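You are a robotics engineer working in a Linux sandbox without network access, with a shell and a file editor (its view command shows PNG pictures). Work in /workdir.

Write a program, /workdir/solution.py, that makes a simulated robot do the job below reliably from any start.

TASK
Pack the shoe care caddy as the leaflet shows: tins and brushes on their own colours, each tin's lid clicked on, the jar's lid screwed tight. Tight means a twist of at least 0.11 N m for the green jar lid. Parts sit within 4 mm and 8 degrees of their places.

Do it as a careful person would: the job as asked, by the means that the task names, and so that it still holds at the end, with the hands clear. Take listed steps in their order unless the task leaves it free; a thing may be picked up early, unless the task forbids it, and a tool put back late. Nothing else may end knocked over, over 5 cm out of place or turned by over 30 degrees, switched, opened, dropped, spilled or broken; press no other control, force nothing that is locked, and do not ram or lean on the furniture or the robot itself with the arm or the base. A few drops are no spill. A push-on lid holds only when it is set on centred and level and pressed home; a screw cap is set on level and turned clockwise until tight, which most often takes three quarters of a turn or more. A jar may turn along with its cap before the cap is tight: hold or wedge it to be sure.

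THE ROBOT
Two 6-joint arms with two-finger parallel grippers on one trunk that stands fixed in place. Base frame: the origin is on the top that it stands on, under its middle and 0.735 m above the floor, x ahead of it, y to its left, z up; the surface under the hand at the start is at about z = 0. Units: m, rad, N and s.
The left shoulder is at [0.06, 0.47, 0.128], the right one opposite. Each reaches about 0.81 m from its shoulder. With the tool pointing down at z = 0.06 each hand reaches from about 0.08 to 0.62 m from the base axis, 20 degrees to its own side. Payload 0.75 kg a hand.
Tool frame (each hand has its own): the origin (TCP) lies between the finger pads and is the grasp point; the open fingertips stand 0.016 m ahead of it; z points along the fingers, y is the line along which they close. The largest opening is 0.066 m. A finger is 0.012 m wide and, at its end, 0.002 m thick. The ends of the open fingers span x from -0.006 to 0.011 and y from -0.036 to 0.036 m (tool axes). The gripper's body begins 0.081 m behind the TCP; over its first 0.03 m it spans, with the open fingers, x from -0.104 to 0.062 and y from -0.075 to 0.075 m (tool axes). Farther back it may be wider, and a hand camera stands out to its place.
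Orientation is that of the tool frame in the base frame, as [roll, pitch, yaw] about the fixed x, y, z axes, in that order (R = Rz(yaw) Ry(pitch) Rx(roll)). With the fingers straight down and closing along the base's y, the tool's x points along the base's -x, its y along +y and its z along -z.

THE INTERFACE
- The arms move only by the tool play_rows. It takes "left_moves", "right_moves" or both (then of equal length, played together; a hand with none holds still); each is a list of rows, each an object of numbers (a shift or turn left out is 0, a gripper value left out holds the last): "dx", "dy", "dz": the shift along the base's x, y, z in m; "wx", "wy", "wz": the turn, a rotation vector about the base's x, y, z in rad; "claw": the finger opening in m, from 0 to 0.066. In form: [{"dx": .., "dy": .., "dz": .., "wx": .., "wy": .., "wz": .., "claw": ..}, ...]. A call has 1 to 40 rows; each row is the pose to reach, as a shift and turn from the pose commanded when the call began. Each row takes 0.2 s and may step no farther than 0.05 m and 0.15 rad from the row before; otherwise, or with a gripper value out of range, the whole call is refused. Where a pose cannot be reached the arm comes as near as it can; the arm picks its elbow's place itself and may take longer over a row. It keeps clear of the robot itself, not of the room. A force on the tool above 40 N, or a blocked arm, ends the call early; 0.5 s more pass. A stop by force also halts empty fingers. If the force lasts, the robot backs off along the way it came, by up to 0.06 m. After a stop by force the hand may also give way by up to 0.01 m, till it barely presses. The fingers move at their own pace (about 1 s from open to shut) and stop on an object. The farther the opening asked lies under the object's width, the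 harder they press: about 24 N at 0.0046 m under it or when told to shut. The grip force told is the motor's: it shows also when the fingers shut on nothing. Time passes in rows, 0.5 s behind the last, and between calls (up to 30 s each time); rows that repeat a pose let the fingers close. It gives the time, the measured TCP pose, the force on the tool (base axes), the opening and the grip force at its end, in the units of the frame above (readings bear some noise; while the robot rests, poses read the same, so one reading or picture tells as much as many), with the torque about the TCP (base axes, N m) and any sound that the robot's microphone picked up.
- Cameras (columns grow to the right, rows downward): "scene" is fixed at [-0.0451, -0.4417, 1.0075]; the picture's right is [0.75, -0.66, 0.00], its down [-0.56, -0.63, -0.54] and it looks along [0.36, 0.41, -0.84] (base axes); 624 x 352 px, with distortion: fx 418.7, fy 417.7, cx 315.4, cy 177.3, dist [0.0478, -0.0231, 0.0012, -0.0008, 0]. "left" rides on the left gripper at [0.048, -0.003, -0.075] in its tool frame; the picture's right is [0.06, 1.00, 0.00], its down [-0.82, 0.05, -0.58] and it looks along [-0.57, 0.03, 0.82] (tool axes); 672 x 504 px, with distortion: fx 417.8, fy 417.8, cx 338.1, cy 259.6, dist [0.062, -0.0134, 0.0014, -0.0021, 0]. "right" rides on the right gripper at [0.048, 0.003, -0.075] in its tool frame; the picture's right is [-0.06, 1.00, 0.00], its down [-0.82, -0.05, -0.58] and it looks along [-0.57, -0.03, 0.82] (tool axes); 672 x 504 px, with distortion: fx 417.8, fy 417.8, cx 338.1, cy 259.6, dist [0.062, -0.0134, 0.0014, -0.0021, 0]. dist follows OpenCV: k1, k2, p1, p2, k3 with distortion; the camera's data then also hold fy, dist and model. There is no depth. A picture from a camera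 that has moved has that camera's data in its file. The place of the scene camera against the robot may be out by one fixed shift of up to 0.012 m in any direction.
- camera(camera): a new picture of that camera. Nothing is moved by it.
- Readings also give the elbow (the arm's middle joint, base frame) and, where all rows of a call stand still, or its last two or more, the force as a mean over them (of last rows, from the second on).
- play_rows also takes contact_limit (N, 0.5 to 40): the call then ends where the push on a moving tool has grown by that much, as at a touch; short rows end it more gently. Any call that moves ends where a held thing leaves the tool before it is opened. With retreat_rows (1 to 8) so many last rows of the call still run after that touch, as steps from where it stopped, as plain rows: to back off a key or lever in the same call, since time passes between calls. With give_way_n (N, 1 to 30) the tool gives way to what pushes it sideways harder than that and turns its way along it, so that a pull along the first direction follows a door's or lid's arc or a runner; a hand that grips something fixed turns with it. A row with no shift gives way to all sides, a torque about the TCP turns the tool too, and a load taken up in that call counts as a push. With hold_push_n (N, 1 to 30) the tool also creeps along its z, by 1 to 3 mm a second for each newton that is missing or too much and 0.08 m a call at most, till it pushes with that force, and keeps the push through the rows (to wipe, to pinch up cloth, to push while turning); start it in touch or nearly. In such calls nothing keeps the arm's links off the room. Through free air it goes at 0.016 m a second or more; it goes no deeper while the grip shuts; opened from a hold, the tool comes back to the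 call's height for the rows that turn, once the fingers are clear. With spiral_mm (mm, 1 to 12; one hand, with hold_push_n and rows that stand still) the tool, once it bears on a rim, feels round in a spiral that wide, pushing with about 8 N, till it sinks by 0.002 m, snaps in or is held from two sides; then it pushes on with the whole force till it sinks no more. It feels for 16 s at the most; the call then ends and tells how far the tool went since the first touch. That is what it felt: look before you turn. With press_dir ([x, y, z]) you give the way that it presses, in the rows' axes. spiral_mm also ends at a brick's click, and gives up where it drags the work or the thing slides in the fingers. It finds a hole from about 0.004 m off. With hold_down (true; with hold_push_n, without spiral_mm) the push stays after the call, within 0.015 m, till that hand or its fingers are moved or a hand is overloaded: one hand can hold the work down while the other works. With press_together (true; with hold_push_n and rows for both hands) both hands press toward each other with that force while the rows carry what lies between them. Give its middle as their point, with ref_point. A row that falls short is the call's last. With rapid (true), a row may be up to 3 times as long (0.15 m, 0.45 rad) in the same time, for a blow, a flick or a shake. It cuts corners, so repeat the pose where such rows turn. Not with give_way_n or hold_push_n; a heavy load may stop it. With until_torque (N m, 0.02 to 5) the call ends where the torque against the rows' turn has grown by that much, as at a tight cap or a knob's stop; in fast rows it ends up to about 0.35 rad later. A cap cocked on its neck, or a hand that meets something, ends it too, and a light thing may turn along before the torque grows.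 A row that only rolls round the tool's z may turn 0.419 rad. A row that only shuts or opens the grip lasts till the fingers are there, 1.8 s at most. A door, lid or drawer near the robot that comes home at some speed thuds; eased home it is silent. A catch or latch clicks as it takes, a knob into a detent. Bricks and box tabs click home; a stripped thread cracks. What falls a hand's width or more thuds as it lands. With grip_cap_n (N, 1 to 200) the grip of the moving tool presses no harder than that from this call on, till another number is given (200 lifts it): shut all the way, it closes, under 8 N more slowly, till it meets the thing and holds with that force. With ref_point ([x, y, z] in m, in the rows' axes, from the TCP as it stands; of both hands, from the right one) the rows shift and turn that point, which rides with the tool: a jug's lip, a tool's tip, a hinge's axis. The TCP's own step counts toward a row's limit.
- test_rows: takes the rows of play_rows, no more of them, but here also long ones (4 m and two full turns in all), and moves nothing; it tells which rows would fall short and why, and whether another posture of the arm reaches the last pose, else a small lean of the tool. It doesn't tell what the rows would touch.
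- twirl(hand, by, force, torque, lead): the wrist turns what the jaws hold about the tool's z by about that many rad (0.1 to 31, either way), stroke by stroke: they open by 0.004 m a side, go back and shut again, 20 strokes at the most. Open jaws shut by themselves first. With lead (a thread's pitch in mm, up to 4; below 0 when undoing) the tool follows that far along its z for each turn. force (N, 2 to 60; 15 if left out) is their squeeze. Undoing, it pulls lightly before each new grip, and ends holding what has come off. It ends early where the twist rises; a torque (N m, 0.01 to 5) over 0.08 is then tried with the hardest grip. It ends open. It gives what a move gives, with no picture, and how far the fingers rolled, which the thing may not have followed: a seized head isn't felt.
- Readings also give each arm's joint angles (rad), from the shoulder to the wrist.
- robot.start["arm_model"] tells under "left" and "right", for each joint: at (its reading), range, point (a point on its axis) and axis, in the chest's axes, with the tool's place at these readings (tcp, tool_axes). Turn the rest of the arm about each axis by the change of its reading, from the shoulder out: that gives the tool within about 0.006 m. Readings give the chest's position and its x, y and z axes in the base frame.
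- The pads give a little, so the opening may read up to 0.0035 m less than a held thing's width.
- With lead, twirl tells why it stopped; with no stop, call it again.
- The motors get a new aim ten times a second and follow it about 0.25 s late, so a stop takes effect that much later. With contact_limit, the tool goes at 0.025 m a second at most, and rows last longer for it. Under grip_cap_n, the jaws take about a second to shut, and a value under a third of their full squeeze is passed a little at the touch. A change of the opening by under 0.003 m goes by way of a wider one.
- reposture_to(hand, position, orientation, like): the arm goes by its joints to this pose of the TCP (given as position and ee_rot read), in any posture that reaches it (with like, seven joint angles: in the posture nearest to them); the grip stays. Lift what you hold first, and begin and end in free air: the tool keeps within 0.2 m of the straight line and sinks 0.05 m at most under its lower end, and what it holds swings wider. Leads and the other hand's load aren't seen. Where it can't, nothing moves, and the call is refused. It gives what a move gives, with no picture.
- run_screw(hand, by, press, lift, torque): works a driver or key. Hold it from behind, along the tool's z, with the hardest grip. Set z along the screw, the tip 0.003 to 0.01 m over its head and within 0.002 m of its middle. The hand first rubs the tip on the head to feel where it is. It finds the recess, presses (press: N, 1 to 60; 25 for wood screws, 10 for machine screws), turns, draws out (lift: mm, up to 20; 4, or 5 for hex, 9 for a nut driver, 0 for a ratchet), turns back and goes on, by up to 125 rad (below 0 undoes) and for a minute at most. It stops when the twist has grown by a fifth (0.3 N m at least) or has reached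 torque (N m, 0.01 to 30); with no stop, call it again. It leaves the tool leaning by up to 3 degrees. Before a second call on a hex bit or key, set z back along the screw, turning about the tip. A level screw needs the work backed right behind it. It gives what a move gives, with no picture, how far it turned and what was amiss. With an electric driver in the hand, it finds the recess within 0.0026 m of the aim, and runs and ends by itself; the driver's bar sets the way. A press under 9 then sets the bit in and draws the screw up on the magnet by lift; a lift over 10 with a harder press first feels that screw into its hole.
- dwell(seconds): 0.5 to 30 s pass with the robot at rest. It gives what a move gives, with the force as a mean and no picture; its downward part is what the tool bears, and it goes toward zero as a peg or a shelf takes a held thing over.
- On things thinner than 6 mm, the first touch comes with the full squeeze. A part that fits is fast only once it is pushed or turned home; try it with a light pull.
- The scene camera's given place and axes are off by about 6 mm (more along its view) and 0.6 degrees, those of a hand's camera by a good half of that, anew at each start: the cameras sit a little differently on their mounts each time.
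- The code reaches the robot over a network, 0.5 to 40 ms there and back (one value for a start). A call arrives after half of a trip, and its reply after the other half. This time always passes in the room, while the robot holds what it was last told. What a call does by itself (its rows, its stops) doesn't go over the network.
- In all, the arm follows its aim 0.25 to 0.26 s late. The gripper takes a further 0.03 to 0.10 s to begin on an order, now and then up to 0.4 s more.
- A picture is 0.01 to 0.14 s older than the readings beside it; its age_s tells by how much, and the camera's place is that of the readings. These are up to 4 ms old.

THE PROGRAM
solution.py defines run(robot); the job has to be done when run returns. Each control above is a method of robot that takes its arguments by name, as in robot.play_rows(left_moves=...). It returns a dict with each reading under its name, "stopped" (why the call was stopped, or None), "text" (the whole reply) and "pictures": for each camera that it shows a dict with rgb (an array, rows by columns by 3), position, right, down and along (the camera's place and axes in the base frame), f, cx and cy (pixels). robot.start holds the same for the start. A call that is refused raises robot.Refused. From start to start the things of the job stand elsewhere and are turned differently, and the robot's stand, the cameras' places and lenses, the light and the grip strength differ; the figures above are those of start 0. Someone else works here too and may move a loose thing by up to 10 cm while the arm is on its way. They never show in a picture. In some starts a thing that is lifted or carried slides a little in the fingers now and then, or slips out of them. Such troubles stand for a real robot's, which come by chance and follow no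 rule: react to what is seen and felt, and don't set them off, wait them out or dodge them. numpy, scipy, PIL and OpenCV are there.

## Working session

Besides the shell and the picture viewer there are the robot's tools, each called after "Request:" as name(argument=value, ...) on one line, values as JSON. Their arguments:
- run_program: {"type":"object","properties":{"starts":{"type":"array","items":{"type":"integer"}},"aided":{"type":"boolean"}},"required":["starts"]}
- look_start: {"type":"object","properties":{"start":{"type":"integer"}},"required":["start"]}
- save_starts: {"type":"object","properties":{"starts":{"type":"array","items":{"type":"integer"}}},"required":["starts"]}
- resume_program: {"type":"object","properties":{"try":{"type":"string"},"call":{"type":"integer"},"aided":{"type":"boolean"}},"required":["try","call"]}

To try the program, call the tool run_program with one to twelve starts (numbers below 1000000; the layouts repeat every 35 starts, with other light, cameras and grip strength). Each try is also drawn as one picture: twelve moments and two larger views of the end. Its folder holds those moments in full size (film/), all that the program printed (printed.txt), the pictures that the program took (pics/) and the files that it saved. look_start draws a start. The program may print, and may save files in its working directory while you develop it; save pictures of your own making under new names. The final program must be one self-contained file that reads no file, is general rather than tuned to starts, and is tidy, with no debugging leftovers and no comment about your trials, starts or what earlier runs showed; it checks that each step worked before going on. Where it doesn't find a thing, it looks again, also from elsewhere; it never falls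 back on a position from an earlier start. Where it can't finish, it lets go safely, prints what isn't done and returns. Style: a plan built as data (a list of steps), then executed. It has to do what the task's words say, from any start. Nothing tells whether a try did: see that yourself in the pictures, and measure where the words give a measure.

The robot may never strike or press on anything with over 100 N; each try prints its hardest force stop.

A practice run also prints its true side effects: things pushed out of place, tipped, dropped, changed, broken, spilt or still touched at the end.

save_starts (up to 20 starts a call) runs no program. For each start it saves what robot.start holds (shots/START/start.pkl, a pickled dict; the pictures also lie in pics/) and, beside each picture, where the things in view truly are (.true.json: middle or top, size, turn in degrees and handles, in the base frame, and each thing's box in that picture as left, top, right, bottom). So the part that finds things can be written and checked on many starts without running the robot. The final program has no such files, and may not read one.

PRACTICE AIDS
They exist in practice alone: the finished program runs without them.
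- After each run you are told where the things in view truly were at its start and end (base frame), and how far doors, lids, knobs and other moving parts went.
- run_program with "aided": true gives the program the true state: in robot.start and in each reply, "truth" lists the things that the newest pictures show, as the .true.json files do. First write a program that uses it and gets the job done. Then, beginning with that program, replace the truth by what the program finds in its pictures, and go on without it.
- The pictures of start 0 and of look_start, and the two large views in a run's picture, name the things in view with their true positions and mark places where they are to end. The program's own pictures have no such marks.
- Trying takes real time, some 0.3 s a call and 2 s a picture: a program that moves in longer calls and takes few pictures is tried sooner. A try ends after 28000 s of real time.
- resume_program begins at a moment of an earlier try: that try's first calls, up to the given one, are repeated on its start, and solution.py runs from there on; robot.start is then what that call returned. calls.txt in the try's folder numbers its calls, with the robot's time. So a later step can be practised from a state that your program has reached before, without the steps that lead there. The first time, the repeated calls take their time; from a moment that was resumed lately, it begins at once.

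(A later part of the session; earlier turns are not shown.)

```bash
cd /workdir && cat src/i_job.py && cat dev0.py
```

```text
# ---------------------------------------------------------------- the job

POKE = pose(np.array([2.8, 0, 28.7]) * MM, tool_axes())
TIGHT = 0.11
WRIST_FRICTION = 0.05
ATTEMPTS = 5
MISHAPS = (Trouble, ValueError)  # the latter comes from a fit that has no solution
REVIEW = [(0, -60, 0.27, 25, 30), (30, -60, 0.27, 80, 35)]


class Packer(Handler):
    """The steps of the job."""

    def named(self, name):
        return next(thing for thing in self.things if thing.name == name)

    def find(self, thing):
        self.locate([thing])
        if thing.frame is None:
            raise Trouble(thing.name + ' is not to be found')
        thing.frame = squared(thing.kind, thing.frame)
        if thing.kind is HORN and (thing.frame[:3, 1] @ (Z - X)) * (thing.place[:3, 1] @ X) > 0:
            thing.place = thing.place @ HORN.flip  # its slot takes it either way; its upper side goes toward the robot

    def move(self, thing, leg):
        arm, width, tool, stop, cost = leg
        note('LEG', thing.name, arm.side, cost, 'from', at(thing.frame) * 1e3, 'z', tool[:3, 2] * 100, 'to', 'home' if stop is None else at(stop) * 1e3)
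        self.take(arm, thing, width, tool)
        self.set_down(arm, thing.entry if stop is None else stop)
        if stop is not None and (thing.kind.lows @ stop[2, :3]).max() < 0.95:
            return self.topple(arm)
        self.let_go(arm)
        if stop is None:
            self.confirm(thing)

    def confirm(self, thing):
        """Whether a thing is at home; if one close look says no, it is looked at from other sides."""
        if thing.frame is None or not self.at_home(thing):
            thing.lose()
            self.find(thing)
        thing.packed = self.at_home(thing)
        return thing.packed

    def set_aside(self, thing):
        leg = self.first_leg(thing, aside=True)
        if leg is None:
            raise Trouble(thing.name + ' cannot be set aside')
        self.move(thing, leg)

    def make_room(self, thing):
        """Finds the fewest near things that bar the way to this one, and sets one of them aside."""
        covered = [other.under for other in self.things if other.packed]
        others = [other for other in self.things[1:] if other.frame is not None and not other.fast and other not in covered + [thing]]
        others.sort(key=lambda other: min(size(at(other.frame) - at(frame)) for frame in (thing.frame, thing.home)))
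        frames, barring = {other: other.frame for other in sorted(others[:7], key=lambda other: other.packed)}, []
        for other in frames:
            other.frame = None
        freed = self.first_leg(thing) is not None
        for other in reversed(frames):
            other.frame = frames[other]
            if freed and self.first_leg(thing) is None:
                other.frame = None
                barring.append(other)
        for other in barring:
            other.frame = frames[other]
        for other in barring:
            if self.first_leg(other, aside=True) is not None:
                return self.set_aside(other)
        thing.lose()
        raise Trouble(thing.name + ' is out of reach')

    def stranded(self, order):
        """The things that are best set aside now, as those before them will stand in the way."""
        def cost(thing, aside):
            leg = self.first_leg(thing, aside) if thing.frame is not None else None
            return np.inf if leg is None else leg[-1]

        frames, later = [thing.frame for thing in order], []
        for thing in order:
            later.append(cost(thing, False))
            thing.frame = thing.home
        for thing, frame in zip(order, frames):
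            thing.frame = frame
        return [thing for thing, worst in zip(order, later) if worst > 3 and cost(thing, True) + 1 < worst]

    def place(self, thing):
        """Gets a thing to its place, by as many legs as it takes."""
        for _ in range(7):
            self.find(thing)
            thing.packed = self.at_home(thing)
            if thing.packed:
                thing.kind = thing.guises[0]
                return
            for lid in self.things:
                if lid.under is thing and lid.rides:
                    lid.lose()
                    thing.kind = thing.guises[-1]
            leg = self.first_leg(thing)
            if leg is None:
                self.make_room(thing)
            else:
                self.move(thing, leg)
        raise Trouble(thing.name + ' does not stay in its place')

    def reach(self, lid, grip, opening, wound=False):
        """Brings the arm that suits it best to a pose at a lid, if asked with the wrist wound back."""
        options = [self.costs(arm, lid, lid.frame[None], 0.02, grip[None], np.array([opening])) for arm in self.arms]
        arm, (cost, tools) = min(zip(self.arms, options), key=lambda option: option[1][0].min())
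        if not np.isfinite(cost).all():
            raise Trouble(lid.name + ' is out of reach')
        tool = tools[0, 0]
        if wound:
            tool = tool @ pose(axes=about(Z, arm.limits[5, 0] + 0.3 - arm.solve(tool)[5]))
        self.approach(arm, lid, tool, opening)
        return arm

    def click(self, lid):
        """Presses a lid home with the shut fingertips."""
        arm = self.reach(lid, POKE, 0.0)
        for force in (8, 14, 20):
            if 'snap' not in arm.sounds:
                arm.press(force)
                note('press', force, arm.sounds)
        self.withdraw(arm, lid)
        if not lid.fast:
            lid.lose()
            lid.fast = self.confirm(lid) and lid.frame[2, 3] < lid.home[2, 3] + 0.5 * MM
        if not lid.fast:
            raise Trouble(lid.name + ' has not clicked on')

    def screw(self, lid):
        """Turns a lid clockwise, stroke by stroke, until it is down on the jar and has taken the torque twice running."""
        grips, opening = lid.kind.grips[lid.kind.usual], gape(lid.kind.widths[0], TAKING)
        torque, lid.under.guises = 0, [JAR, CLOSED_JAR]
        for _ in range(6):
            lid.frame = pose(at(lid.frame))
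            arm = self.reach(lid, grips[grips[:, 2, 2].argmin()], opening, wound=True)
            arm.claw(0, grip_cap_n=12)
            before, torque = torque, arm.twist(0.6 * MM, TIGHT + 2 * WRIST_FRICTION)
            note('twisted', arm.reply['stopped'], arm.q[5], '%.3f' % torque, arm.opening * 1e3, at(arm.tool()) * 1e3)
            arm.claw(opening, grip_cap_n=200)
            lid.frame = shifted(lid.frame, -min(2 * MM, lid.frame[2, 3] - lid.home[2, 3] + THREAD) * Z)
            self.withdraw(arm, lid)
            if not self.confirm(lid):
                break
            lid.fast = min(before, torque) > TIGHT + WRIST_FRICTION and lid.home[2, 3] - lid.frame[2, 3] > THREAD - 2 * MM
            if lid.fast:
                return print(f'The {lid.name} has taken {before:.2f} and {torque:.2f} N m.')
        raise Trouble(lid.name + ' is not tight')

    def recover(self, put_down):
        """Frees the hands after a mishap: puts down what is held, else opens and backs off."""
        for arm in self.arms:
            thing = arm.held
            if thing is not None and arm.gripping:
                put_down(arm)
            elif thing is not None:
                arm.held, thing.last_seen = None, arm.tool() @ arm.grip
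                arm.claw(gape(max(arm.width, arm.opening), LEAVING))
            if self.gaps(arm, arm.q, hand_balls(arm.opening)).min() < 0.012:
                with suppress(Trouble):
                    self.glide(arm, arm.tool() @ pose(-0.03 * Z))

    def review(self):
        """Looks over the caddy; what is not seen in its place is no longer counted as packed."""
        views = self.tour(REVIEW)
        astray = [lid for lid in self.things if lid.frame is not None and size(at(lid.frame) - at(lid.home)) > 0.05]
        covered = [lid.under for lid in self.things if lid.packed or lid not in astray and lid.kind is not JAR_LID]
        for thing in self.things:
            near = facing(views, thing.shape, thing.frame) if thing.packed and thing not in covered else []
            if near:
                seen = Sighting(near, thing.shape, thing.frame, spread(2 * MM, 0.04), self.screens(thing))
                note('review', thing, seen, thing.frame)
                thing.frame = seen.frame
                if seen.share < 0.5 or not self.at_home(thing):
                    thing.lose()

    def done(self, action, name):
        thing = self.named(name)
        return thing.packed and (action == 'place' or thing.fast)

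    def due(self, action, name):
        """Whether a step is still to be done, and what it builds on is there."""
        thing = self.named(name)
        base = thing.under if action == 'place' else thing
        return not self.done(action, name) and (base is None or base.packed)

    def attempt(self, action, *arguments):
        """Does something; if that goes wrong, frees the hands again. Returns whether it worked."""
        try:
            self.tried = []
            action(*arguments)
            return True
        except MISHAPS as trouble:
            note('TROUBLE', trouble)
            print('Setback:', trouble)
        for put_down in [self.put_away] * 5 + [self.leave_here] * 3:
            self.shunned, self.tried = self.shunned + self.tried, []
            try:
                self.recover(put_down)
                return False
            except MISHAPS as trouble:
                note('RECOVER FAILED', trouble)
                print('Setback in freeing the hands:', trouble)
        raise Trouble('a hand cannot be freed')

    def take_stock(self):
        self.locate(self.things, self.survey())

    def clear_ahead(self, order):
        for thing in self.stranded(order):
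            self.attempt(self.set_aside, thing)

    def execute(self, plan):
        """Takes the first step that is due, until none is. After each setback and at the end, looks the work over."""
        if not any(self.attempt(self.take_stock) for _ in range(3)):
            raise Trouble('the table cannot be surveyed')
        note('found')
        self.attempt(self.clear_ahead, [self.named(name) for action, name in plan if action == 'place'])
        tries, reviewed = dict.fromkeys(plan, 0), False
        while True:
            step = next((step for step in plan if self.due(*step) and tries[step] < ATTEMPTS), None)
            if step is None and reviewed:
                return
            note('STEP', *(step or ('review', '')))
            worked = step is not None and self.attempt(getattr(self, step[0]), self.named(step[1]))
            if step is not None:
                tries[step] += 0.5 if worked else 1
            reviewed = not worked
            if reviewed:
                self.attempt(self.review)


# The leaflet's steps, in its order.
PLAN = [('place', 'first dauber'), ('place', 'second dauber'), ('place', 'horn'),
        ('place', 'eraser'), ('place', 'stick'),
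        ('place', 'black brush'), ('place', 'beige brush'),
        ('place', 'red tin'), ('place', 'blue tin'), ('place', 'yellow tin'),
        ('place', 'red lid'), ('click', 'red lid'),
        ('place', 'blue lid'), ('click', 'blue lid'),
        ('place', 'yellow lid'), ('click', 'yellow lid'),
        ('place', 'jar'), ('place', 'jar lid'), ('screw', 'jar lid')]


def run(robot):
    packer = Packer(robot)
    note('packer', packer)
    try:
        packer.execute(PLAN)
    except Trouble as trouble:
        print('Stopped:', trouble)
    for arm in packer.arms:
        try:
            packer.park(arm)
        except Trouble as trouble:
            print('The', arm.side, 'arm is not parked:', trouble)
    for step in PLAN:
        if not packer.done(*step):
            print('Not done:', *step)
# ---- dev only
import sys,pickle,time,traceback; sys.path.insert(0,'/workdir')
np.set_printoptions(linewidth=200,suppress=True,precision=1)
LOG=open('notes.txt','w',buffering=1); DEV={'n':0,'calls':0,'t':0,'truth':{}}
def say(*a): print('%4d %5.0f'%(DEV['calls'],DEV['t']),*[('%.2f'%x if isinstance(x,(float,np.floating)) else x) for x in a],file=LOG)
TN={'first dauber':'dauber brush','second dauber':'dauber brush','horn':'pocket horn','eraser':'suede eraser','stick':'proofing stick','black brush':'black travel brush','beige brush':'beige travel brush','jar':'shoe cream jar','jar lid':'green jar lid','block':'drying block'}
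for c in('red','blue','yellow'): TN[c+' tin']=c+' wax tin'; TN[c+' lid']=c+' wax lid'
def offset():
    L,R=DEV['cell'].arms; off=(L.shoulder-L.model.base+R.shoulder-R.model.base)/2
    return np.array([min((.358,.308),key=lambda x:abs(x-off[0])),min((.042,-.008),key=lambda x:abs(x-off[1])),0])
def vs_truth(thing,frame):
    mid=carry(frame,thing.shape.middle[None])[0]; c=[t for t in DEV.get('last_truth') or [] if t['name']==TN[thing.name]]
    if not c: return ''
    t=min(c,key=lambda t:size(np.array(t['centre'])-offset()-mid))
    return 'err %s tilt %.0f/%d'%((mid-np.array(t['centre'])+offset())*1e3,np.arccos(frame[2,2].clip(-1,1))/DEG,t['tilt'])
def note(tag,*a):
    if a and isinstance(a[0],Thing) and len(a)==3:
      thing,seen,before=a
      for view in seen.views[:1 if tag=='review' else 2]:
        DEV['n']+=1; im=view.rgb[...,::-1].copy()
        oth=DEV['cell'].screens(thing)
        for u in view.contour(thing.shape,seen.frame,oth)[1]: cv2.circle(im,tuple(np.rint(u*8).astype(int).tolist()),6,(0,255,0),-1,cv2.LINE_AA,3)
        for u in view.contour(CADDY,np.eye(4),[(thing.shape,seen.frame)]+oth[2:])[1]: cv2.circle(im,tuple(np.rint(u*8).astype(int).tolist()),6,(255,255,0),-1,cv2.LINE_AA,3)
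        cv2.imwrite('p%03d.jpg'%DEV['n'],im[::-1,::-1])
        pickle.dump(dict(png=cv2.imencode('.jpg',view.rgb,[1,97,cv2.IMWRITE_JPEG_SAMPLING_FACTOR,cv2.IMWRITE_JPEG_SAMPLING_FACTOR_444])[1].tobytes(),n=DEV['n'],tag=tag,name=thing.name,eye=view.eye,focus=view.focus,centre=view.centre,free=np.packbits(view.free),frame=seen.frame,before=before,tool=view.arm.tool(),gain=view.arm.gain,opening=view.arm.opening,cad=view.share,truth=DEV.get('last_truth'),off=offset(),others=[(t.name,t.frame) for t in DEV['cell'].things if t.frame is not None and t is not thing]),open('views.pkl','ab'))
        say('   ',tag,'p%d'%DEV['n'],thing.name,'cad',view.share,'sh',seen.share,'od',seen.odds,'move',twist_between(before,seen.frame)*1e3,vs_truth(thing,seen.frame))
    elif tag=='snap': a[0].share=a[1]
    elif tag=='packer':
        DEV['cell']=a[0]
        if DEV.get('state'): restore(a[0],DEV['state'])
    elif tag=='STEP':
        say(tag,*a); keep(DEV['cell'])
        if a[1] in CFG.get('stop_at',()) or DEV['calls']>DEV.get('first',0)+CFG.get('calls',1e9): raise Trouble('dev stop')
    elif tag=='found':
        say('found; cpu',time.process_time())
        for t in DEV['cell'].things: say('  ',t.name,None if t.frame is None else at(t.frame)*1e3,'' if t.frame is None else vs_truth(t,t.frame))
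    else: say(tag,*a)
CFG=eval(open('/workdir/dev.cfg').read())
def keep(C):
    pickle.dump(dict(calls=DEV['calls'],n=DEV['n'],bare=C.landmark is not CADDY,shunned=[(a.side,t) for a,t in C.shunned],things=[(t.frame,t.last_seen,t.packed,t.fast) for t in C.things],
      arms=[dict(slack=a.slack,drift=a.drift,gain=a.gain,model=a.model.__dict__,reply={k:v for k,v in a.reply.items() if k not in('pictures','truth')}) for a in C.arms]),open('state%d.pkl'%DEV['calls'],'wb'))
def restore(C,S):
    DEV['calls']=DEV['first']=S['calls']; DEV['n']=S['n']; C.landmark=BARE_CADDY if S['bare'] else CADDY; C.shunned=[(C.arms[s=='right'],t) for s,t in S['shunned']]
    for t,v in zip(C.things,S['things']): t.frame,t.last_seen,t.packed,t.fast=v
    for a,v in zip(C.arms,S['arms']): a.model.__dict__.update(v.pop('model')); a.__dict__.update(v)
    C.survey=lambda:[]; C.stranded=lambda order:[]; loc=C.locate
    def first(*a): C.locate=loc
    C.locate=first
DICE=np.random.default_rng(); _travel=Cell.travel
def travel(self,arm,goal,claw=None):
    t=arm.held; p=CFG.get('drop',{}); done=DEV.setdefault('dropped',[])
    if t is not None and t.name not in done and DICE.random()<p.get(t.name,p.get('any',0)):
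        path=self.route(arm,goal,self.hand(arm,arm.opening)) if np.isfinite(goal).all() else None
        if path is not None:
            done.append(t.name); k=int(DICE.random()**1.5*.8*len(path))+1; arm.follow(path[:k],rest=0); say('INJECT',t.name,at(arm.tool()@arm.grip)*1e3)
            arm.claw(min(arm.opening+DICE.uniform(.004,.008),WIDE)); arm.claw(0); raise Trouble('the held thing left the tool (injected)')
    _travel(self,arm,goal,claw)
Cell.travel=travel
_place=Packer.place
def place(self,thing):
    done=DEV.setdefault('turned',[])
    if thing.name in CFG.get('overturn',()) and thing.name not in done:
        done.append(thing.name); self.find(thing); say('OVERTURN',thing.name)
        if thing.under is not None: thing.frame=thing.frame@flipped(X,thing.shape.middle[2]/MM)
        else:
            k=thing.kind; pick=k.usual|True; tips=shifted(self.spots(thing,at(thing.frame),[about(Y,130*DEG),about(Y,140*DEG)]),8*MM*Z)
            (take,),(tools,)=self.prices(thing,thing.frame[None],LIFT,pick); c=self.prices(thing,tips,LIFT,pick,LEAVING)[0]+take; i,g=np.unravel_index(c.argmin(),c.shape)
            if np.isfinite(c.min()): self.move(thing,(self.arms[g//len(pick)],k.widths[g%len(pick)],tools[g],tips[i],c.min()))
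    _place(self,thing)
Packer.place=place
_screw=Packer.screw
def screw(self,lid):
    _screw(self,lid)
    if CFG.get('jarout') and not DEV.get('jarout'):
        DEV['jarout']=1; lid.packed=lid.fast=False; say('RESEAT'); self.move(lid,self.first_leg(lid)); say('RESEATED',lid.packed)
        jar=lid.under; lid.lose(); jar.kind=CLOSED_JAR; self.set_aside(jar); jar.lose(); jar.kind=JAR
Packer.screw=screw
if CFG.get('only'): PLAN=[s for s in PLAN if s[1] in CFG['only']]
class Watched:
    def __init__(s,robot): s.r=robot; s.start=robot.start; s.Refused=robot.Refused; s.log=open('log.pkl','ab')
    def __getattr__(s,name):
        def call(**kw):
            if DEV['calls']>CFG.get('most',1500): raise SystemError('too many calls')
            r=getattr(s.r,name)(**kw); DEV['calls']+=1; DEV['t']=r.get('t',DEV['t'])
            if r.get('truth') is not None and r.get('pictures'): DEV['last_truth']=r['truth']
            pickle.dump((name,kw,{k:v for k,v in r.items() if k not in('pictures','truth')}),s.log)
            if r.get('stopped'): say('  STOPPED',r['stopped'][:110])
            if r.get('heard'): say('  SOUND',r['heard'])
            return r
        return call
_run=run
def run(robot):
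    W=Watched(robot)
    if len(robot.start.get('pictures') or ())<3:
        W.start=dict(robot.start,arm_model=pickle.load(open('/workdir/shots/35/start.pkl','rb'))['arm_model'],pictures={s:robot.camera(camera=s)['pictures'][s] for s in('left','right')})
        if CFG.get('state'): DEV['state']=pickle.load(open('/workdir/runs/%s_start%s/state%s.pkl'%tuple(CFG['state'].split(':')),'rb'))
    try: _run(W)
    except Exception: say(traceback.format_exc()); raise
    finally: say('END cpu',time.process_time())
```

```bash
cd /workdir && cat src/b_arm.py
```

```text
# ---------------------------------------------------------------- arms

UPPER_ARM = np.array([0.06, 0.0, 0.3])
FOREARM, HAND = 0.3, 0.2
FLANGE = np.array([[0.0, 0.0, 1.0], [0.0, 1.0, 0.0], [-1.0, 0.0, 0.0]])
REAL_JOINTS = [0, 1, 3, 4, 5, 6]
COUNT = 0.00154
STIFFNESS = np.array([90.0, 300.0, 250.0, 80.0, 45.0, 12.0])
RUN_UP = np.array([8, 14, 12, 8, 8, 8]) * 1e-3
LEVERS = np.array([0.5, 0.5, 0.4, 0.22, 0.22, 0.12])
STRETCHED = 0.45  # with its elbow any straighter, an arm may lock at full reach
WIDE = 0.066
CADDY_GUESS = np.array([0.33, 0.0, 0.0])


class Trouble(Exception):
    """A step did not go as meant; it may be tried anew."""


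def chain(q):
    """Tool pose, elbow and wrist, all measured from the shoulder."""
    q = np.asarray(q)
    upper = about(Z, q[..., 0]) @ about(Y, q[..., 1])
    fore = upper @ about(Y, q[..., 2] - np.pi / 2)
    hand = fore @ about(X, q[..., 3]) @ about(Y, q[..., 4]) @ about(X, q[..., 5])
    elbow = upper @ UPPER_ARM
    wrist = elbow + FOREARM * fore[..., 0]
    return pose(wrist + HAND * hand[..., 0], hand @ FLANGE), elbow, wrist


def unchain(tool):
    """Elbow-up joint angles for tool poses measured from the shoulder; nan where out of reach."""
    wrist = at(tool) - HAND * tool[..., :3, 2]
    out, far, upper = np.hypot(wrist[..., 0], wrist[..., 1]), size(wrist), size(UPPER_ARM)
    kink = np.arctan2(UPPER_ARM[0], UPPER_ARM[2])
    cosine = (far ** 2 - upper ** 2 - FOREARM ** 2) / (2 * upper * FOREARM)
    bend = np.arccos(np.clip(cosine, -1, 1))
    waist = np.arctan2(wrist[..., 1], wrist[..., 0])
    lean = np.arctan2(out, wrist[..., 2]) - np.arctan2(FOREARM * np.sin(bend), upper + FOREARM * np.cos(bend))
    fore = about(Z, waist) @ about(Y, lean + bend - np.pi / 2)
    m = np.swapaxes(fore, -1, -2) @ axes_of(tool) @ FLANGE.T
    q = np.stack([waist, lean - kink, bend + kink, np.arctan2(m[..., 1, 0], -m[..., 2, 0]),
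                  np.arccos(np.clip(m[..., 0, 0], -1, 1)), np.arctan2(m[..., 0, 1], m[..., 0, 2])], -1)
    return np.where((np.abs(cosine) < 1)[..., None], q, np.nan)


def dead_band(q):
    """How far each motor's aim must lead before its joint slides; the shoulder's grows with its load."""
    return np.array([3.0, 3.0 + 40 * size(chain(q)[2][:2]), 6.0, 2.5, 3.0, 3.0]) * 1e-3


class ArmModel:
    """Where an arm's camera truly is at given joint readings, learnt from every sight of the caddy.

    Unknown are the six joints' zeros, the shoulder's place and the camera's seat on the hand.
    """

    def __init__(self, base, mount):
        self.first_base, self.first_mount, self.sights = base, mount, []
        self.prior = np.diag(np.r_[0.05, 0.03, 0.03, 0.06, 0.05, 0.06, 0.04, 0.04, 0.008,
                                   [0.004] * 3, [0.006] * 3] ** -2.0)
        self.errors, self.settled, self.doubt = np.zeros(15), np.zeros(15), np.linalg.inv(self.prior)

    @property
    def offsets(self):
        return self.errors[:6]

    @property
    def base(self):
        return self.first_base + self.errors[6:9]

    @property
    def mount(self):
        return nudge(self.first_mount, self.errors[9:])

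    def eyes(self, q):
        """For rows of readings: the camera's poses, their slopes by the unknowns, and their scatter."""
        errors = self.errors + np.vstack([np.zeros(15), 1e-5 * np.eye(15)])[:, None]
        eyes = shifted(chain(q + errors[..., :6])[0], self.first_base + errors[..., 6:9]) \
            @ nudge(self.first_mount, errors[..., 9:])
        slopes = np.moveaxis(twist_between(eyes[0], eyes[1:]), 0, -1) / 1e-5
        scatter = slopes[..., :6] @ np.swapaxes(slopes[..., :6], 1, 2) * (0.6 * COUNT) ** 2
        return eyes[0], slopes, scatter + spread(0.2 * MM, 5e-4)

    def expect(self, q):
        """The camera's pose at these readings, and the doubt about it."""
        (eye,), (slopes,), (scatter,) = self.eyes(q[None])
        return eye, slopes @ self.doubt @ slopes.T + scatter

    def learn(self, q, eye, known):
        self.sights.append((q, eye, known))
        q, seen, known = map(np.array, zip(*self.sights))
        for attempt in range(3):
            eyes, slopes, scatter = self.eyes(q)
            misses = twist_between(eyes, seen)
            weights = np.linalg.solve(np.eye(6) + known @ scatter, known)
            if attempt:
                weights /= 1 + np.einsum('ni,nij,nj->n', misses, weights, misses)[:, None, None] / 20
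            self.doubt = np.linalg.inv(self.prior + (np.swapaxes(slopes, 1, 2) @ weights @ slopes).sum(0))
            pull = np.einsum('nia,nij,nj->a', slopes, weights, misses)
            self.errors = self.errors + self.doubt @ (pull - self.prior @ (self.errors - self.settled))

    def loosen(self):
        """Allows for the caddy having slid and turned a little since the last sight of it."""
        slides = np.zeros((3, 15))
        slides[:, 6:9], slides[2, 0] = [0.4 * MM * X, 0.4 * MM * Y, 0.002 * np.cross(Z, self.base)], 0.002
        self.settled, self.sights, self.doubt = self.errors, [], self.doubt + slides.T @ slides
        self.prior = np.linalg.inv(self.doubt)


class Arm:
    """One arm. Angles are the read ones, mirrored for the left arm; poses are true ones, in the caddy's frame.

    The motors' friction gives each joint a dead band. Moves lead the aim by that band and
    then take it back, so that the joint lands on its mark and does not creep afterwards.
    """

    def __init__(self, robot, side):
        model = robot.start['arm_model'][side]
        self.robot, self.side, self.reply = robot, side, robot.start
        self.mirror = np.array([-1, 1, 1, -1, 1, -1]) if side == 'left' else np.ones(6)
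        self.limits = np.sort(np.array(model['range'])[REAL_JOINTS] * self.mirror[:, None], 1)
        self.shoulder = np.add(model['point'][1], robot.start['chest position'])
        self.slack = np.zeros(6)
        self.model = ArmModel(self.shoulder - CADDY_GUESS, self.read_mount())
        self.drift, self.gain = np.eye(4), None
        self.held, self.grip, self.width, self.sounds = None, np.eye(4), 0.0, ''
        self.rest = np.array([0.3, -0.15, 1.45, 0.0, 1.75, 0.0]) * [self.mirror[0], 1, 1, 1, 1, 1]

    def read_mount(self):
        read = pose(self.reply[self.side + '_position'],
                    Rotation.from_euler('xyz', self.reply[self.side + '_ee_rot']).as_matrix())
        return inverse(read) @ picture_pose(self.reply['pictures'][self.side])

    @property
    def q(self):
        return np.array(self.reply[self.side + '_joint angles'])[REAL_JOINTS] * self.mirror

    @property
    def opening(self):
        return self.reply[self.side + '_opening']

    @property
    def torque(self):
        """The torque that the tool bears about its own z."""
        return abs(np.dot(self.reply[self.side + '_moment'], chain(self.q)[0][:3, 2]))

    @property
    def parked(self):
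        return size((self.q - self.rest) * LEVERS) < 0.075

    @property
    def gripping(self):
        return max(self.width - 0.006, 0.0005) < self.opening < self.width + 0.005

    def ask(self, control, **arguments):
        try:
            reply = getattr(self.robot, control)(**arguments)
        except self.robot.Refused as refusal:
            raise Trouble(str(refusal))
        self.sounds += str(reply.get('heard') or '')
        return reply

    def tool(self, q=None):
        q = self.q if q is None else q
        return self.drift @ shifted(chain(q + self.model.offsets)[0], self.model.base)

    def solve(self, tool):
        q = unchain(shifted(inverse(self.drift) @ tool, -self.model.base)) - self.model.offsets
        return np.where(q[..., 2:3] > STRETCHED, q, np.nan)

    def line(self, start, end, step):
        """Joint angles along the straight way between two tool poses."""
        twist = twist_between(start, end)
        count = int(max(size(twist[:3]), 0.15 * size(twist[3:])) / step) + 3
        return self.solve(nudge(start, np.outer(np.arange(1, count + 1) / count, twist)))

    def play(self, aims, claw=None, **options):
        """Sends joint aims as rows, in as many calls as it takes; returns why it stopped, if it did."""
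        frames = chain(np.vstack([self.q + self.slack, aims]))[0]
        rows = [frames[0]]
        for end in frames[1:]:
            start, twist = rows[-1], twist_between(rows[-1], end)
            count = int(max(size(twist[:3]) / 0.045, size(twist[3:]) / 0.14)) + 1
            rows += [nudge(start, twist * (i + 1) / count) for i in range(count)]
        while len(rows) > 1:
            twists = twist_between(rows[0], np.array(rows[1:41]))
            twists = twists[np.maximum.accumulate(size(twists[:, 3:])) < 2.95]
            rows = rows[len(twists):]
            moves = [dict(zip(('dx', 'dy', 'dz', 'wx', 'wy', 'wz'), map(float, twist))) for twist in twists]
            if claw is not None:
                moves = [dict(move, claw=float(claw)) for move in moves]
            self.reply = self.ask('play_rows', **{self.side + '_moves': moves}, **options)
            if self.reply['stopped']:
                return self.reply['stopped']
            if size(at(rows[0]) - at(chain(self.q)[0])) > 0.035:
                return 'the arm falls short'
        return None

    def claw(self, opening, **options):
        self.reply = self.ask('play_rows', **{self.side + '_moves': [{'claw': float(opening)}] * 2}, **options)

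    def follow(self, path, touching=False, rest=2, **options):
        """Runs along joint angles. When touching, what is left short stays on the books as a push."""
        start, path = self.q, np.atleast_2d(path)
        mark, way, aims = start.copy(), np.zeros(6), []
        for q in path:
            moved = np.abs(q - mark) > 0.6 * COUNT
            way, mark = np.where(moved, np.sign(q - mark), way), np.where(moved, q, mark)
            aims.append(q + way * dead_band(q))
        stopped = self.play(aims + [aims[-1]] * rest + [path[-1]], **options)
        left = path[-1] - self.q
        slid = (way != 0) & (np.abs(self.q - start) > COUNT)
        self.slack = np.zeros(6) if stopped else left if touching else np.where(slid, 0, left - way * np.abs(left))
        return stopped

    def press(self, force):
        """Bears straight down with this force (N) by the spring of the joints, then eases off; returns why it stopped."""
        q = self.q
        levers = (at(self.tool(q + 1e-4 * np.eye(6))) - at(self.tool()))[:, 2] / 1e-4
        lead = -levers * force / STIFFNESS - np.sign(levers) * (np.abs(levers) > 0.1) * dead_band(q)
        stopped = self.play(q + np.outer([0.3, 0.5, 0.65, 0.8, 0.9, 1, 1, 1, 1, 0.6, 0.2, 0], lead))
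        self.slack = np.zeros(6) if stopped else q - self.q
        return stopped

    def twist(self, sink, torque):
        """Rolls the hand clockwise, sinking so far per rad. Where the torque rises, it creeps on till it bears that much.

        It ends early where the fingers slide off. Returns the torque that it bore at rest, or 0 if that never rose.
        """
        roll, narrowest = np.eye(6)[5], self.opening - 2.5 * MM
        angles = np.arange(0.06, self.limits[5, 1] - 0.45 - self.q[5], 0.06)
        path = self.solve(shifted(self.tool(), -sink * np.outer(angles, Z))) + np.outer(angles, roll)
        for piece in np.array_split(path, len(path) // 5 + 1):
            stopped = self.follow(piece, until_torque=0.8 * torque)
            note('   creep piece', self.q[5], '%.3f' % self.torque, self.opening * 1e3)
            if stopped or self.torque > 0.75 * torque or self.opening < narrowest:
                break
        else:
            return 0.0
        for q in self.q + np.outer(np.arange(0.025, 0.41, 0.025), roll):
            if self.torque < torque and self.opening > narrowest:
                self.follow(q, touching=True)
                note('   creep', self.q[5] * 1e3, q[5] * 1e3, '%.3f' % self.torque, self.opening * 1e3)
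        return self.torque


class Landing:
    """Approaches of one place, each with all joints sliding the same way. The arm's misses there are averaged out."""

    def __init__(self, arm, back):
        self.arm, self.back, self.way, self.aim, self.tries = arm, back, None, None, []

    def go(self, tool):
        arm = self.arm
        goal, top = arm.solve(np.array([tool, shifted(tool, self.back)]))
        if not np.isfinite(goal + top).all():
            raise Trouble('out of reach')
        if self.way is None:
            self.way = np.where(goal - top > -0.002, 1, -1)
        misses = [aim - arm.solve(reached) for aim, reached in self.tries[-4:]]
        misses = [miss for miss in misses if size(at(arm.tool(goal + miss)) - at(tool)) < 0.012]
        self.aim = goal + sum(misses) / max(len(misses), 1)
        run_up = self.way * np.maximum(np.abs(goal - top), RUN_UP)
        stopped = arm.follow(self.aim - np.outer([1, 1, 0.8, 0.6, 0.48, 0.38, 0.3, 0.22, 0.15, 0.1, 0.05, 0], run_up), True)
        if stopped:
            raise Trouble(stopped)

    def ended_at(self, tool):
        self.tries.append((self.aim, tool))
```

```bash
cd /workdir && cat src/h_pack.py
```

```text
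# ---------------------------------------------------------------- handling things

LIFT, ARRIVAL, HOVER, ENTRY = 0.045, 0.022, 0.006, 0.005
RELAY_COST, TOPPLE_COST = 0.9, 6
PALM_SLACK = 8 * MM  # by this much the balls round the palm stand out beyond its corners
THREAD = 4.5 * MM
SEATED = spread([MM, MM, 1.5 * MM], 0.02)


def squared(kind, frame):
    """A round thing's pose, turned about its own axis till its y is level."""
    if kind.turns < ROUND or frame[2, 2] > 0.999:
        return frame
    return frame @ pose(axes=about(Z, np.arctan2(frame[2, 1], frame[2, 0])))


def misfit(thing, frame, goal):
    """The shift of a thing's foot and the turn that would bring it to its goal, or to the nearest twin of that."""
    twists = twist_between(frame, goal @ thing.kind.twins)
    twist = twists[size(twists[:, 3:]).argmin()]
    if thing.kind.turns == ROUND:
        twist[3:] -= (twist[3:] @ goal[:3, 2]) * goal[:3, 2]
    return twist


def proud(thing, miss):
    """How far a thing still stands out of its pocket: at its middle or, if it is oblong and tilted, at its raised end."""
    foot = thing.shape.corners[thing.shape.corners[:, 2] < 2 * MM] @ axes_of(thing.home).T
    return max(np.cross(foot, miss[3:])[:, 2].max() - 2 * MM, 0) * (thing.kind.turns == 2) - miss[2]


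def likeliest(knocks):
    """Where a pocket most likely is, given where a thing met its rim, and how that tilted it in the fingers."""
    offsets = np.mgrid[-3:3.1:0.25, -3:3.1:0.25, 0:1].reshape(3, -1).T * MM
    chance = np.exp(-(size(offsets) / ((1.6 + 0.1 * max(len(knocks) - 4, 0)) * MM)) ** 2)
    for place, tilt in knocks:
        away = offsets - place * [1, 1, 0]
        chance *= 1 - 0.6 * np.exp(-(size(away) / (0.8 * MM)) ** 2)
        if size(tilt) > 0.015:
            chance *= 1 + 0.7 * np.tanh(away @ unit(np.cross(tilt, Z)) / MM)
    return offsets[chance.argmax()]


def edge_on(thing, hold):
    """Whether the camera of a hand that holds a thing so would see no more than its edge."""
    return np.ptp(thing.shape.corners @ hold[:3, 1]) < 0.012


def clings(thing, frame):
    """Whether a thing at this pose is a lid that may have hold of the jar; then it is neither turned nor carried off."""
    return thing.kind is JAR_LID and size(at(frame) - at(thing.home)) < 0.022 and frame[2, 2] > 0.9


def resting(views, thing, others):
    """Fits a standing thing in close views. Where that fits as well, it is taken to sit at home or to rest level."""
    shape, frame = thing.shape, thing.frame
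    free = follow_up(views, shape, frame, spread([3 * MM, 3 * MM, 1.5 * MM], [0.04, 0.04, 0.06]),
                     spread([0.012, 0.012, 0.002], [0.06, 0.06, 0.15]), others, carry(frame, shape.middle[None])[0])
    miss, change = misfit(thing, free.frame, thing.home), twist_between(frame, free.frame)
    if size(miss[:3]) < 0.018 and size(miss[3:]) < 0.3:
        rests = [(nudge(free.frame, miss), SEATED), (nudge(frame, misfit(thing, frame, thing.home) * [1, 1, 0, 1, 1, 1]), SEATED)]
    else:
        rests = [(frame, LEVEL), (nudge(frame, change * [1, 1, 0, 0, 0, 1]), LEVEL), (laid_flat(thing.kind, free.frame), LEVEL)]
    free.merit -= 0.07
    return max([Sighting(views, shape, *rest, others, CLOSE) for rest in rests] + [free],
               key=lambda sighting: sighting.merit)


class Handler(Cell):
    """Plans how a thing gets to its place, takes it and sets it down."""

    def costs(self, arm, thing, frames, lift, grips, widths):
        """What it costs to take or leave a thing at each pose by each grip, and the tool's best pose for that."""
        tools = frames[:, None, None] @ thing.kind.twins[:, None] @ grips
        lean = np.arccos(np.clip(-tools[..., 2, 2], -1, 1))
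        roll = np.abs(tools[..., 2, 1])
        cost = np.where((lean < 1.65) & (roll < (0.45 if thing.kind.turns == ROUND else 0.9)), lean ** 2, np.inf)
        for width in np.unique(widths):
            pick = np.isfinite(cost) & (widths == width)
            if not pick.any():
                continue
            q = arm.solve(np.stack([tools[pick], shifted(tools[pick], lift * Z), tools[pick] @ pose(-STANDOFF * Z)], 1))
            extra = np.where(np.ptp(q, axis=1).max(1) < 0.9, strain(arm, q).max(1), np.inf)
            able = np.isfinite(extra)
            extra[able] += 0.3 * stride(q[able, 0], arm.q) * (arm.held is thing)
            if able.any():
                gaps = self.gaps(arm, q[able].reshape(-1, 6), hand_balls(width), thing, parked=True)
                gaps = gaps.reshape(able.sum(), 3, -1).min(1)
                extra[able] += np.where(gaps.min(1) > 0, 0.5 * (np.maximum(1 - gaps / 0.016, 0) ** 2).sum(1), np.inf)
            cost[pick] += extra
        for failed in (tool for owner, tool in self.shunned if owner is arm):
            cost += 1.5 * np.exp(-size(twist_between(failed, tools) / np.repeat([0.025, 0.4], 3)) ** 2)
        return cost.min(1), np.take_along_axis(tools, cost.argmin(1)[:, None, :, None, None], 1)[:, 0]

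    def spots(self, thing, near, rests=None, count=9):
        """Poses in which a thing may be put down for a while: on clear, level ground between the arms or near by."""
        shape, kind = thing.shape, thing.kind
        places = np.mgrid[-0.27:0.2:0.015, -0.48:0.48:0.02, 0:1].reshape(3, -1).T
        places[:, 2] = floor_at(places)
        bodies = self.furniture()[1:] + self.standing(thing)
        room = np.min([other.height(carry(inverse(frame), places + height * Z))
                       for other, frame in bodies if other is not CADDY for height in (0.005, 0.025)]
                      + [part.height(places * [1, 1, 0] + 0.028 * Z) for part in CADDY.solids[1:]], 0)
        brink = np.abs(np.maximum(MAT.corners.min(0) - places, places - MAT.corners.max(0))[:, :2].max(1))
        frames = []
        overturned = thing.frame is None or thing.frame[2, 2] < -0.5
        for rest in rests or kind.rests[(kind.rests[:, 2, 2] > -0.5) | overturned][kind is HORN:]:
            body = (shape.corners - shape.middle) @ rest.T
            span, foot = (size(part[:, :2]).max() for part in (body, body[body[:, 2] < body[:, 2].min() + 3 * MM]))
            cost = np.where((room > span + 0.01) & (brink > foot + 0.006), -4 * np.minimum(room - span, 0.06), np.inf)
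            cost += np.minimum(np.abs(places[:, 1]), 0.1 + size(places - near) / 2) + np.abs(places[:, 0] + 0.17) / 3
            yaws = max(12 // kind.turns, 1) if rest[2, 2] > 0.999 else 12
            axes = about(Z, np.arange(yaws) * 30 * DEG) @ rest
            for _ in range(count if yaws < 12 else count // 2):
                if np.isfinite(cost.min()):
                    place = places[cost.argmin()]
                    frames += list(pose(place - body[:, 2].min() * Z - axes @ shape.middle, axes))
                    cost[size(places - place) < 0.06] = np.inf
        return np.array(frames).reshape(-1, 4, 4)

    def taken(self, thing):
        """Whether something else lies in a thing's place."""
        body = carry(thing.home, thing.shape.skin)
        return any(other.shape.height(carry(inverse(other.frame), body)).min() < -3 * MM for other in self.things
                   if other.frame is not None and other not in (thing, thing.under) and other.under is not thing)

    def prices(self, thing, frames, lift, pick, room=TAKING):
        """Costs and tool poses for the picked grips, first by the left arm and then by the right."""
        kind = thing.kind
        parts = [self.costs(arm, thing, frames, lift, kind.grips[pick], gape(kind.widths[pick], room)) for arm in self.arms]
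        return np.hstack([cost + kind.costs[pick] for cost, _ in parts]), np.hstack([tools for _, tools in parts])

    def first_leg(self, thing, aside=False):
        """The start of the cheapest way home by the usual grips or, if that is poor, by any grip that can be had."""
        usual = thing.kind.usual
        leg = self.leg_by(thing, aside, usual)
        if leg is None or leg[-1] > 2 * SPARE:
            take = self.prices(thing, thing.frame[None], LIFT, usual | True)[0].reshape(2, -1).min(0)
            take[usual] = np.inf
            leg = self.leg_by(thing, aside, usual | np.isfinite(take) & (take <= np.sort(take)[:40][-1]))
        return leg

    def leg_by(self, thing, aside, pick):
        """Plans a way home, direct or with stops; returns the first arm, width, tool pose and stop, and the whole cost."""
        kind, place = thing.kind, at(thing.frame)
        (take,), (tools,) = self.prices(thing, thing.frame[None], LIFT, pick)
        if np.isinf(take.min()) or not aside and self.taken(thing):
            return None
        (leave,), _ = self.prices(thing, thing.entry[None], thing.depth + ARRIVAL + 3 * MM, pick, LEAVING)
        direct, stops = leave + (np.inf if aside else 0), [None] * len(take)
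        if kind.topples and thing.frame[2, 2] < 0.5:
            tips = shifted(self.spots(thing, place, kind.topples), PALM_SLACK * Z)
            if len(tips):
                tipping = self.prices(thing, tips, LIFT, pick, LEAVING)[0] + TOPPLE_COST
                stops = [tips[tip] if tipping[tip, grip] < direct[grip] else None for grip, tip in enumerate(tipping.argmin(0))]
                direct, leave = np.minimum(direct, tipping.min(0)), np.minimum(leave, tipping.min(0))
        spots = self.spots(thing, place) if (take + direct).min() > RELAY_COST + 0.4 else []
        spots = spots[size(at(spots) - place) > 0.1] if aside else spots
        if len(spots):
            stay = self.prices(thing, spots, LIFT, pick)[0]
            onward = leave = np.minimum(leave, 20) if aside else leave
            for _ in range(3):
                via = stay + (stay + onward).min(1, keepdims=True) + RELAY_COST
                onward = np.minimum(leave, via.min(0))
            stops = [spots[spot] if via[spot, grip] < direct[grip] else stops[grip] for grip, spot in enumerate(via.argmin(0))]
            direct = np.minimum(direct, via.min(0))
        grip, total = (take + direct).argmin(), (take + direct).min()
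        if np.isinf(total):
            return None
        return self.arms[grip // pick.sum()], kind.widths[pick][grip % pick.sum()], tools[grip], stops[grip], total

    def face(self, arm, tool):
        """Brings a hand's camera, if it can, to see the flat side of what a tool at this pose pinches."""
        outward = unit(at(tool) - arm.model.base)
        x, y, _ = outward + tool[:3, 1] * np.sign(tool[:3, 1] @ outward)
        return self.visit(arm, at(tool) - 0.04 * Z, 0.23, np.arctan2(y, x) / DEG, 45)

    def watch(self, arm, tool):
        """Brings the other hand's camera to see, from the side, what this hand sets down."""
        if self.other(arm).parked:
            self.face(self.other(arm), tool)

    def looks(self, arm, thing):
        """Views of a thing by this arm and, if that is out to watch, by the other."""
        return [self.look(each, thing) for each in (arm, self.other(arm)) if each is arm or not each.parked]

    def refit(self, arm, thing):
        """Looks at a standing thing from close by and corrects its pose; gives it up if it is not there."""
        seen = resting(self.looks(arm, thing), thing, self.screens(thing))
        note('refit', thing, seen, thing.frame)
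        moved = size(at(seen.frame) - at(thing.frame)) > 4 * MM
        if seen.share < (0.7 if seen.odds < -0.5 else 0.55 if moved else 0.35) or seen.pattern < 0:
            thing.lose()
        else:
            thing.frame = seen.frame

    def refit_held(self, arm):
        """Looks at the held thing and corrects how it sits in the fingers; returns its pose."""
        thing = arm.held
        if not arm.gripping:
            raise Trouble(thing.name + ' is not in the fingers')
        views, tool = self.looks(arm, thing), arm.tool()
        axes, slide = np.kron(np.eye(2), axes_of(tool)), max(6 * MM, 0.2 * thing.shape.reach)
        doubt, wide = (axes @ spread([shift, 0.5 * MM, shift], [0.02, turn, 0.02]) @ axes.T
                       for shift, turn in ((2 * MM, 0.08), (slide, 0.25)))
        seen = follow_up(views, thing.shape, tool @ arm.grip, doubt, wide, self.screens(), carry(tool, PAD[None])[0])
        note('held', thing, seen, tool @ arm.grip)
        arm.grip = inverse(tool) @ seen.frame
        return seen.frame

    def approach(self, arm, thing, tool, opening):
        """Brings the tool to a pose at a thing, as corrected by a last look; returns the corrected pose."""
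        hold = inverse(thing.frame) @ tool
        self.tried, arm.sounds = [(arm, tool)], ''
        self.park(self.other(arm))
        aside = edge_on(thing, hold) and self.face(arm, tool)
        if not aside:
            self.travel(arm, arm.solve(tool @ pose(-STANDOFF * Z)), opening)
        self.refit(arm, thing)
        change = np.ones(6) if thing.frame is None else misfit(thing, tool @ inverse(hold), thing.frame)
        if size(change[:3]) > 0.012 or size(change[3:]) > 0.2:
            self.tried = []
            thing.lose()
            raise Trouble(thing.name + ' is not where it was')
        tool = nudge(tool @ inverse(hold), change) @ hold
        if aside:
            self.travel(arm, arm.solve(tool @ pose(-STANDOFF * Z)), opening)
        self.glide(arm, tool @ pose(-0.016 * Z))
        landing = Landing(arm, -0.016 * tool[:3, 2])
        for _ in range(4):
            landing.go(tool)
            if not 2 * MM < size(at(tool) - at(arm.tool())) < 8 * MM:
                break
            landing.ended_at(arm.tool())
        note('at grip', twist_between(tool, arm.tool()) * 1e3)
        if size(at(tool) - at(arm.tool())) > 4 * MM:
            raise Trouble('the hand does not get to the ' + thing.name)
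        return tool

    def take(self, arm, thing, width, tool):
        hold = inverse(thing.frame) @ tool
        tool = self.approach(arm, thing, tool, gape(width, TAKING))
        if np.ptp(carry(thing.frame, thing.shape.corners)[:, 2]) < 9 * MM:
            self.glide(arm, shifted(arm.tool(), -5 * MM * Z), 2 * MM, touching=True)
        arm.claw(0, grip_cap_n=200)
        slip = twist_between(tool, arm.tool())
        closing = tool[:3, 1]
        centred = nudge(tool, np.r_[(slip[:3] @ closing) * closing, slip[3:] - (slip[3:] @ closing) * closing])
        arm.held, arm.width, arm.grip = thing, width, inverse(arm.tool()) @ centred @ inverse(hold)
        thing.lose()
        note('closed', arm.opening * 1e3, width * 1e3, arm.reply[arm.side + '_grip_force'])
        if not arm.gripping:
            raise Trouble(thing.name + ' is not in the fingers')
        self.glide(arm, shifted(arm.tool(), (8 * MM if clings(thing, thing.last_seen) else LIFT) * Z))

    def lower(self, arm, landing, goal, height, touching):
        """Brings the held thing down to this height over its goal; returns what is then seen to be amiss."""
        frame, hold = arm.tool() @ arm.grip, inverse(arm.grip)
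        aim = nudge(frame, misfit(arm.held, frame, shifted(goal, height * Z)))
        landing.go(aim @ hold)
        if touching:
            self.touched()
        seen = self.refit_held(arm)
        miss, error = misfit(arm.held, seen, goal), twist_between(aim, arm.tool() @ inverse(hold))
        if touching:  # the hand gives way under the load, while the foot stays where it landed unless it is knocked aside
            landed = at(seen) - at(aim)
            error = np.r_[landed[:2] if size(landed[:2] - error[:2]) < 4 * MM else error[:2], 0, 0, 0, error[5]]
        landing.ended_at(nudge(aim, error) @ hold)
        note('  lower', height * 1e3, 'miss', miss * 1e3, 'arm', error[:3] * 1e3)
        return miss

    def sink(self, arm, goal, miss):
        """Lowers the held thing to its goal, a short way at a time, as long as it follows; returns what is left amiss."""
        for step in range(4):
            left = -miss[2]
            if left < 1.2 * MM or 'snap' in arm.sounds:
                break
            self.glide(arm, shifted(arm.tool(), -min(left + 2 * MM, 0.015) * Z), 3 * MM, touching=True)
            self.touched()
            miss = misfit(arm.held, self.refit_held(arm), goal)
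            note('  down', miss * 1e3)
            gain = left + miss[2]
            if gain < 6 * MM < left / 3 or step and gain < 2 * MM or size(miss[3:]) > 0.12:
                break
        return miss

    def leaving(self, arm, frames, depth):
        """What it costs to leave the held thing at each pose, and the tool's pose there."""
        width = gape(np.array([arm.width]), LEAVING)
        frames = shifted(frames, 2.5 * MM * Z)
        cost, tools = self.costs(arm, arm.held, frames, depth + ARRIVAL - 5 * MM, inverse(arm.grip)[None], width)
        return cost[:, 0], tools[:, 0]

    def bring(self, arm, goal, depth):
        """Carries the held thing to above its goal, anew if it has slid in the fingers."""
        for _ in range(3):
            (cost,), (tool,) = self.leaving(arm, goal[None], depth)
            if not np.isfinite(cost):
                raise Trouble('the grip does not suit the place')
            self.tried, grip = self.tried[:1] + [(arm, tool)], arm.grip
            self.travel(arm, arm.solve(shifted(tool, (depth + ARRIVAL - 2.5 * MM) * Z)))
            if edge_on(arm.held, inverse(grip)) or depth > 0.02 and foot_in_view(arm.held.shape, inverse(grip)) < 0.1:
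                self.watch(arm, tool)
            self.refit_held(arm)
            if size(twist_between(grip, arm.grip)[3:]) < 0.15:
                return

    def set_down(self, arm, goal):
        """Sets the held thing on the floor or at home; where it meets a rim there, it tries beside."""
        thing = arm.held
        depth = thing.depth * (size(at(goal) - at(thing.entry)) < MM)
        if depth and clings(thing, arm.tool() @ arm.grip):
            self.refit_held(arm)
        else:
            self.bring(arm, goal, depth)
        first_grip = arm.grip
        landing, miss, knocks, arm.sounds = Landing(arm, 0.016 * Z), np.ones(6), [], ''
        for _ in range(16):
            offset = likeliest(knocks)
            for _ in range(3):
                if size(miss[:2]) < 3.5 * MM and size(miss[3:]) < 0.05:
                    break
                miss = self.lower(arm, landing, goal, depth + HOVER, False)
            grip = arm.grip
            miss = self.lower(arm, landing, shifted(goal, offset), max(depth - ENTRY, -1.5 * MM), True)
            miss[:3] -= offset
            if -miss[2] < depth - 1.5 * MM or not depth:
                if proud(thing, self.sink(arm, goal, miss)) < max(3 * MM, depth - 0.012) or not depth:
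                    return
            if 'snap' in arm.sounds:
                return
            knocks.append((-miss[:3], axes_of(arm.tool()) @ twist_between(grip, arm.grip)[3:]))
            miss = misfit(thing, arm.tool() @ arm.grip, goal)
            if size(twist_between(first_grip, arm.grip)[3:]) > 0.3:
                break
            if len(knocks) == 5 and depth > 0.02:
                self.watch(arm, arm.tool())
        raise Trouble(thing.name + ' does not go in')

    def let_go(self, arm):
        thing = arm.held
        thing.frame, arm.held = arm.tool() @ arm.grip, None
        arm.claw(gape(arm.width, LEAVING))
        self.withdraw(arm, thing)

    def topple(self, arm):
        """Stands the held thing on its edge and lets it tip over; how it then lies has to be seen anew."""
        thing = arm.held
        self.glide(arm, shifted(arm.tool(), -PALM_SLACK * Z), 2 * MM, touching=True)
        self.let_go(arm)
        thing.lose()

    def put_away(self, arm):
        """Puts the held thing down wherever its grip allows; at worst in a pose that it will not keep, or from a height."""
        thing = arm.held
        frame = arm.tool() @ arm.grip
        if clings(thing, frame) or thing.under is not None and size(at(frame) - at(thing.home)) < 5 * MM:
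            return self.let_go(arm)
        with suppress(Trouble):
            self.glide(arm, shifted(arm.tool(), (thing.depth + 0.015) * Z))
        self.refit_held(arm)
        self.park(self.other(arm))
        askew = [tool_axes() @ axes_of(arm.grip)]
        for rests, height in ((None, 0), (None, 0.005), (askew, 0), (askew, 0.01), (askew, 0.025)):
            spots = shifted(self.spots(thing, at(arm.tool()), rests), height * Z)
            cost = self.leaving(arm, spots, 0)[0]
            if np.isfinite(cost).any():
                self.set_down(arm, spots[cost.argmin()])
                return self.let_go(arm)
        raise Trouble('no room for the ' + thing.name)

    def leave_here(self, arm):
        """Lowers the held thing straight onto whatever is under it, and lets go."""
        corners = carry(arm.tool() @ arm.grip, arm.held.shape.corners)
        height = (corners[:, 2] - floor_at(corners, self.standing())).min()
        with suppress(Trouble):
            self.glide(arm, shifted(arm.tool(), -max(height, 0) * Z), touching=True, contact_limit=10)
        self.let_go(arm)

    def withdraw(self, arm, thing):
        """Backs off a thing and sees how it stands; a lid that was heard to snap is home."""
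        self.glide(arm, arm.tool() @ pose(-STANDOFF * Z))
        if thing.under is not None and 'snap' in arm.sounds:
            thing.frame, thing.packed, thing.fast = thing.home, True, True
            print(f'The {thing.name} has clicked on.')
        else:
            self.refit(arm, thing)

    def at_home(self, thing):
        miss = misfit(thing, thing.frame, thing.home)
        sunk = THREAD if thing.kind is JAR_LID else 0
        return size(miss[:2]) < 4 * MM and -3.5 * MM < miss[2] < 3.5 * MM + sunk and size(miss[3:]) < 6 * DEG
```

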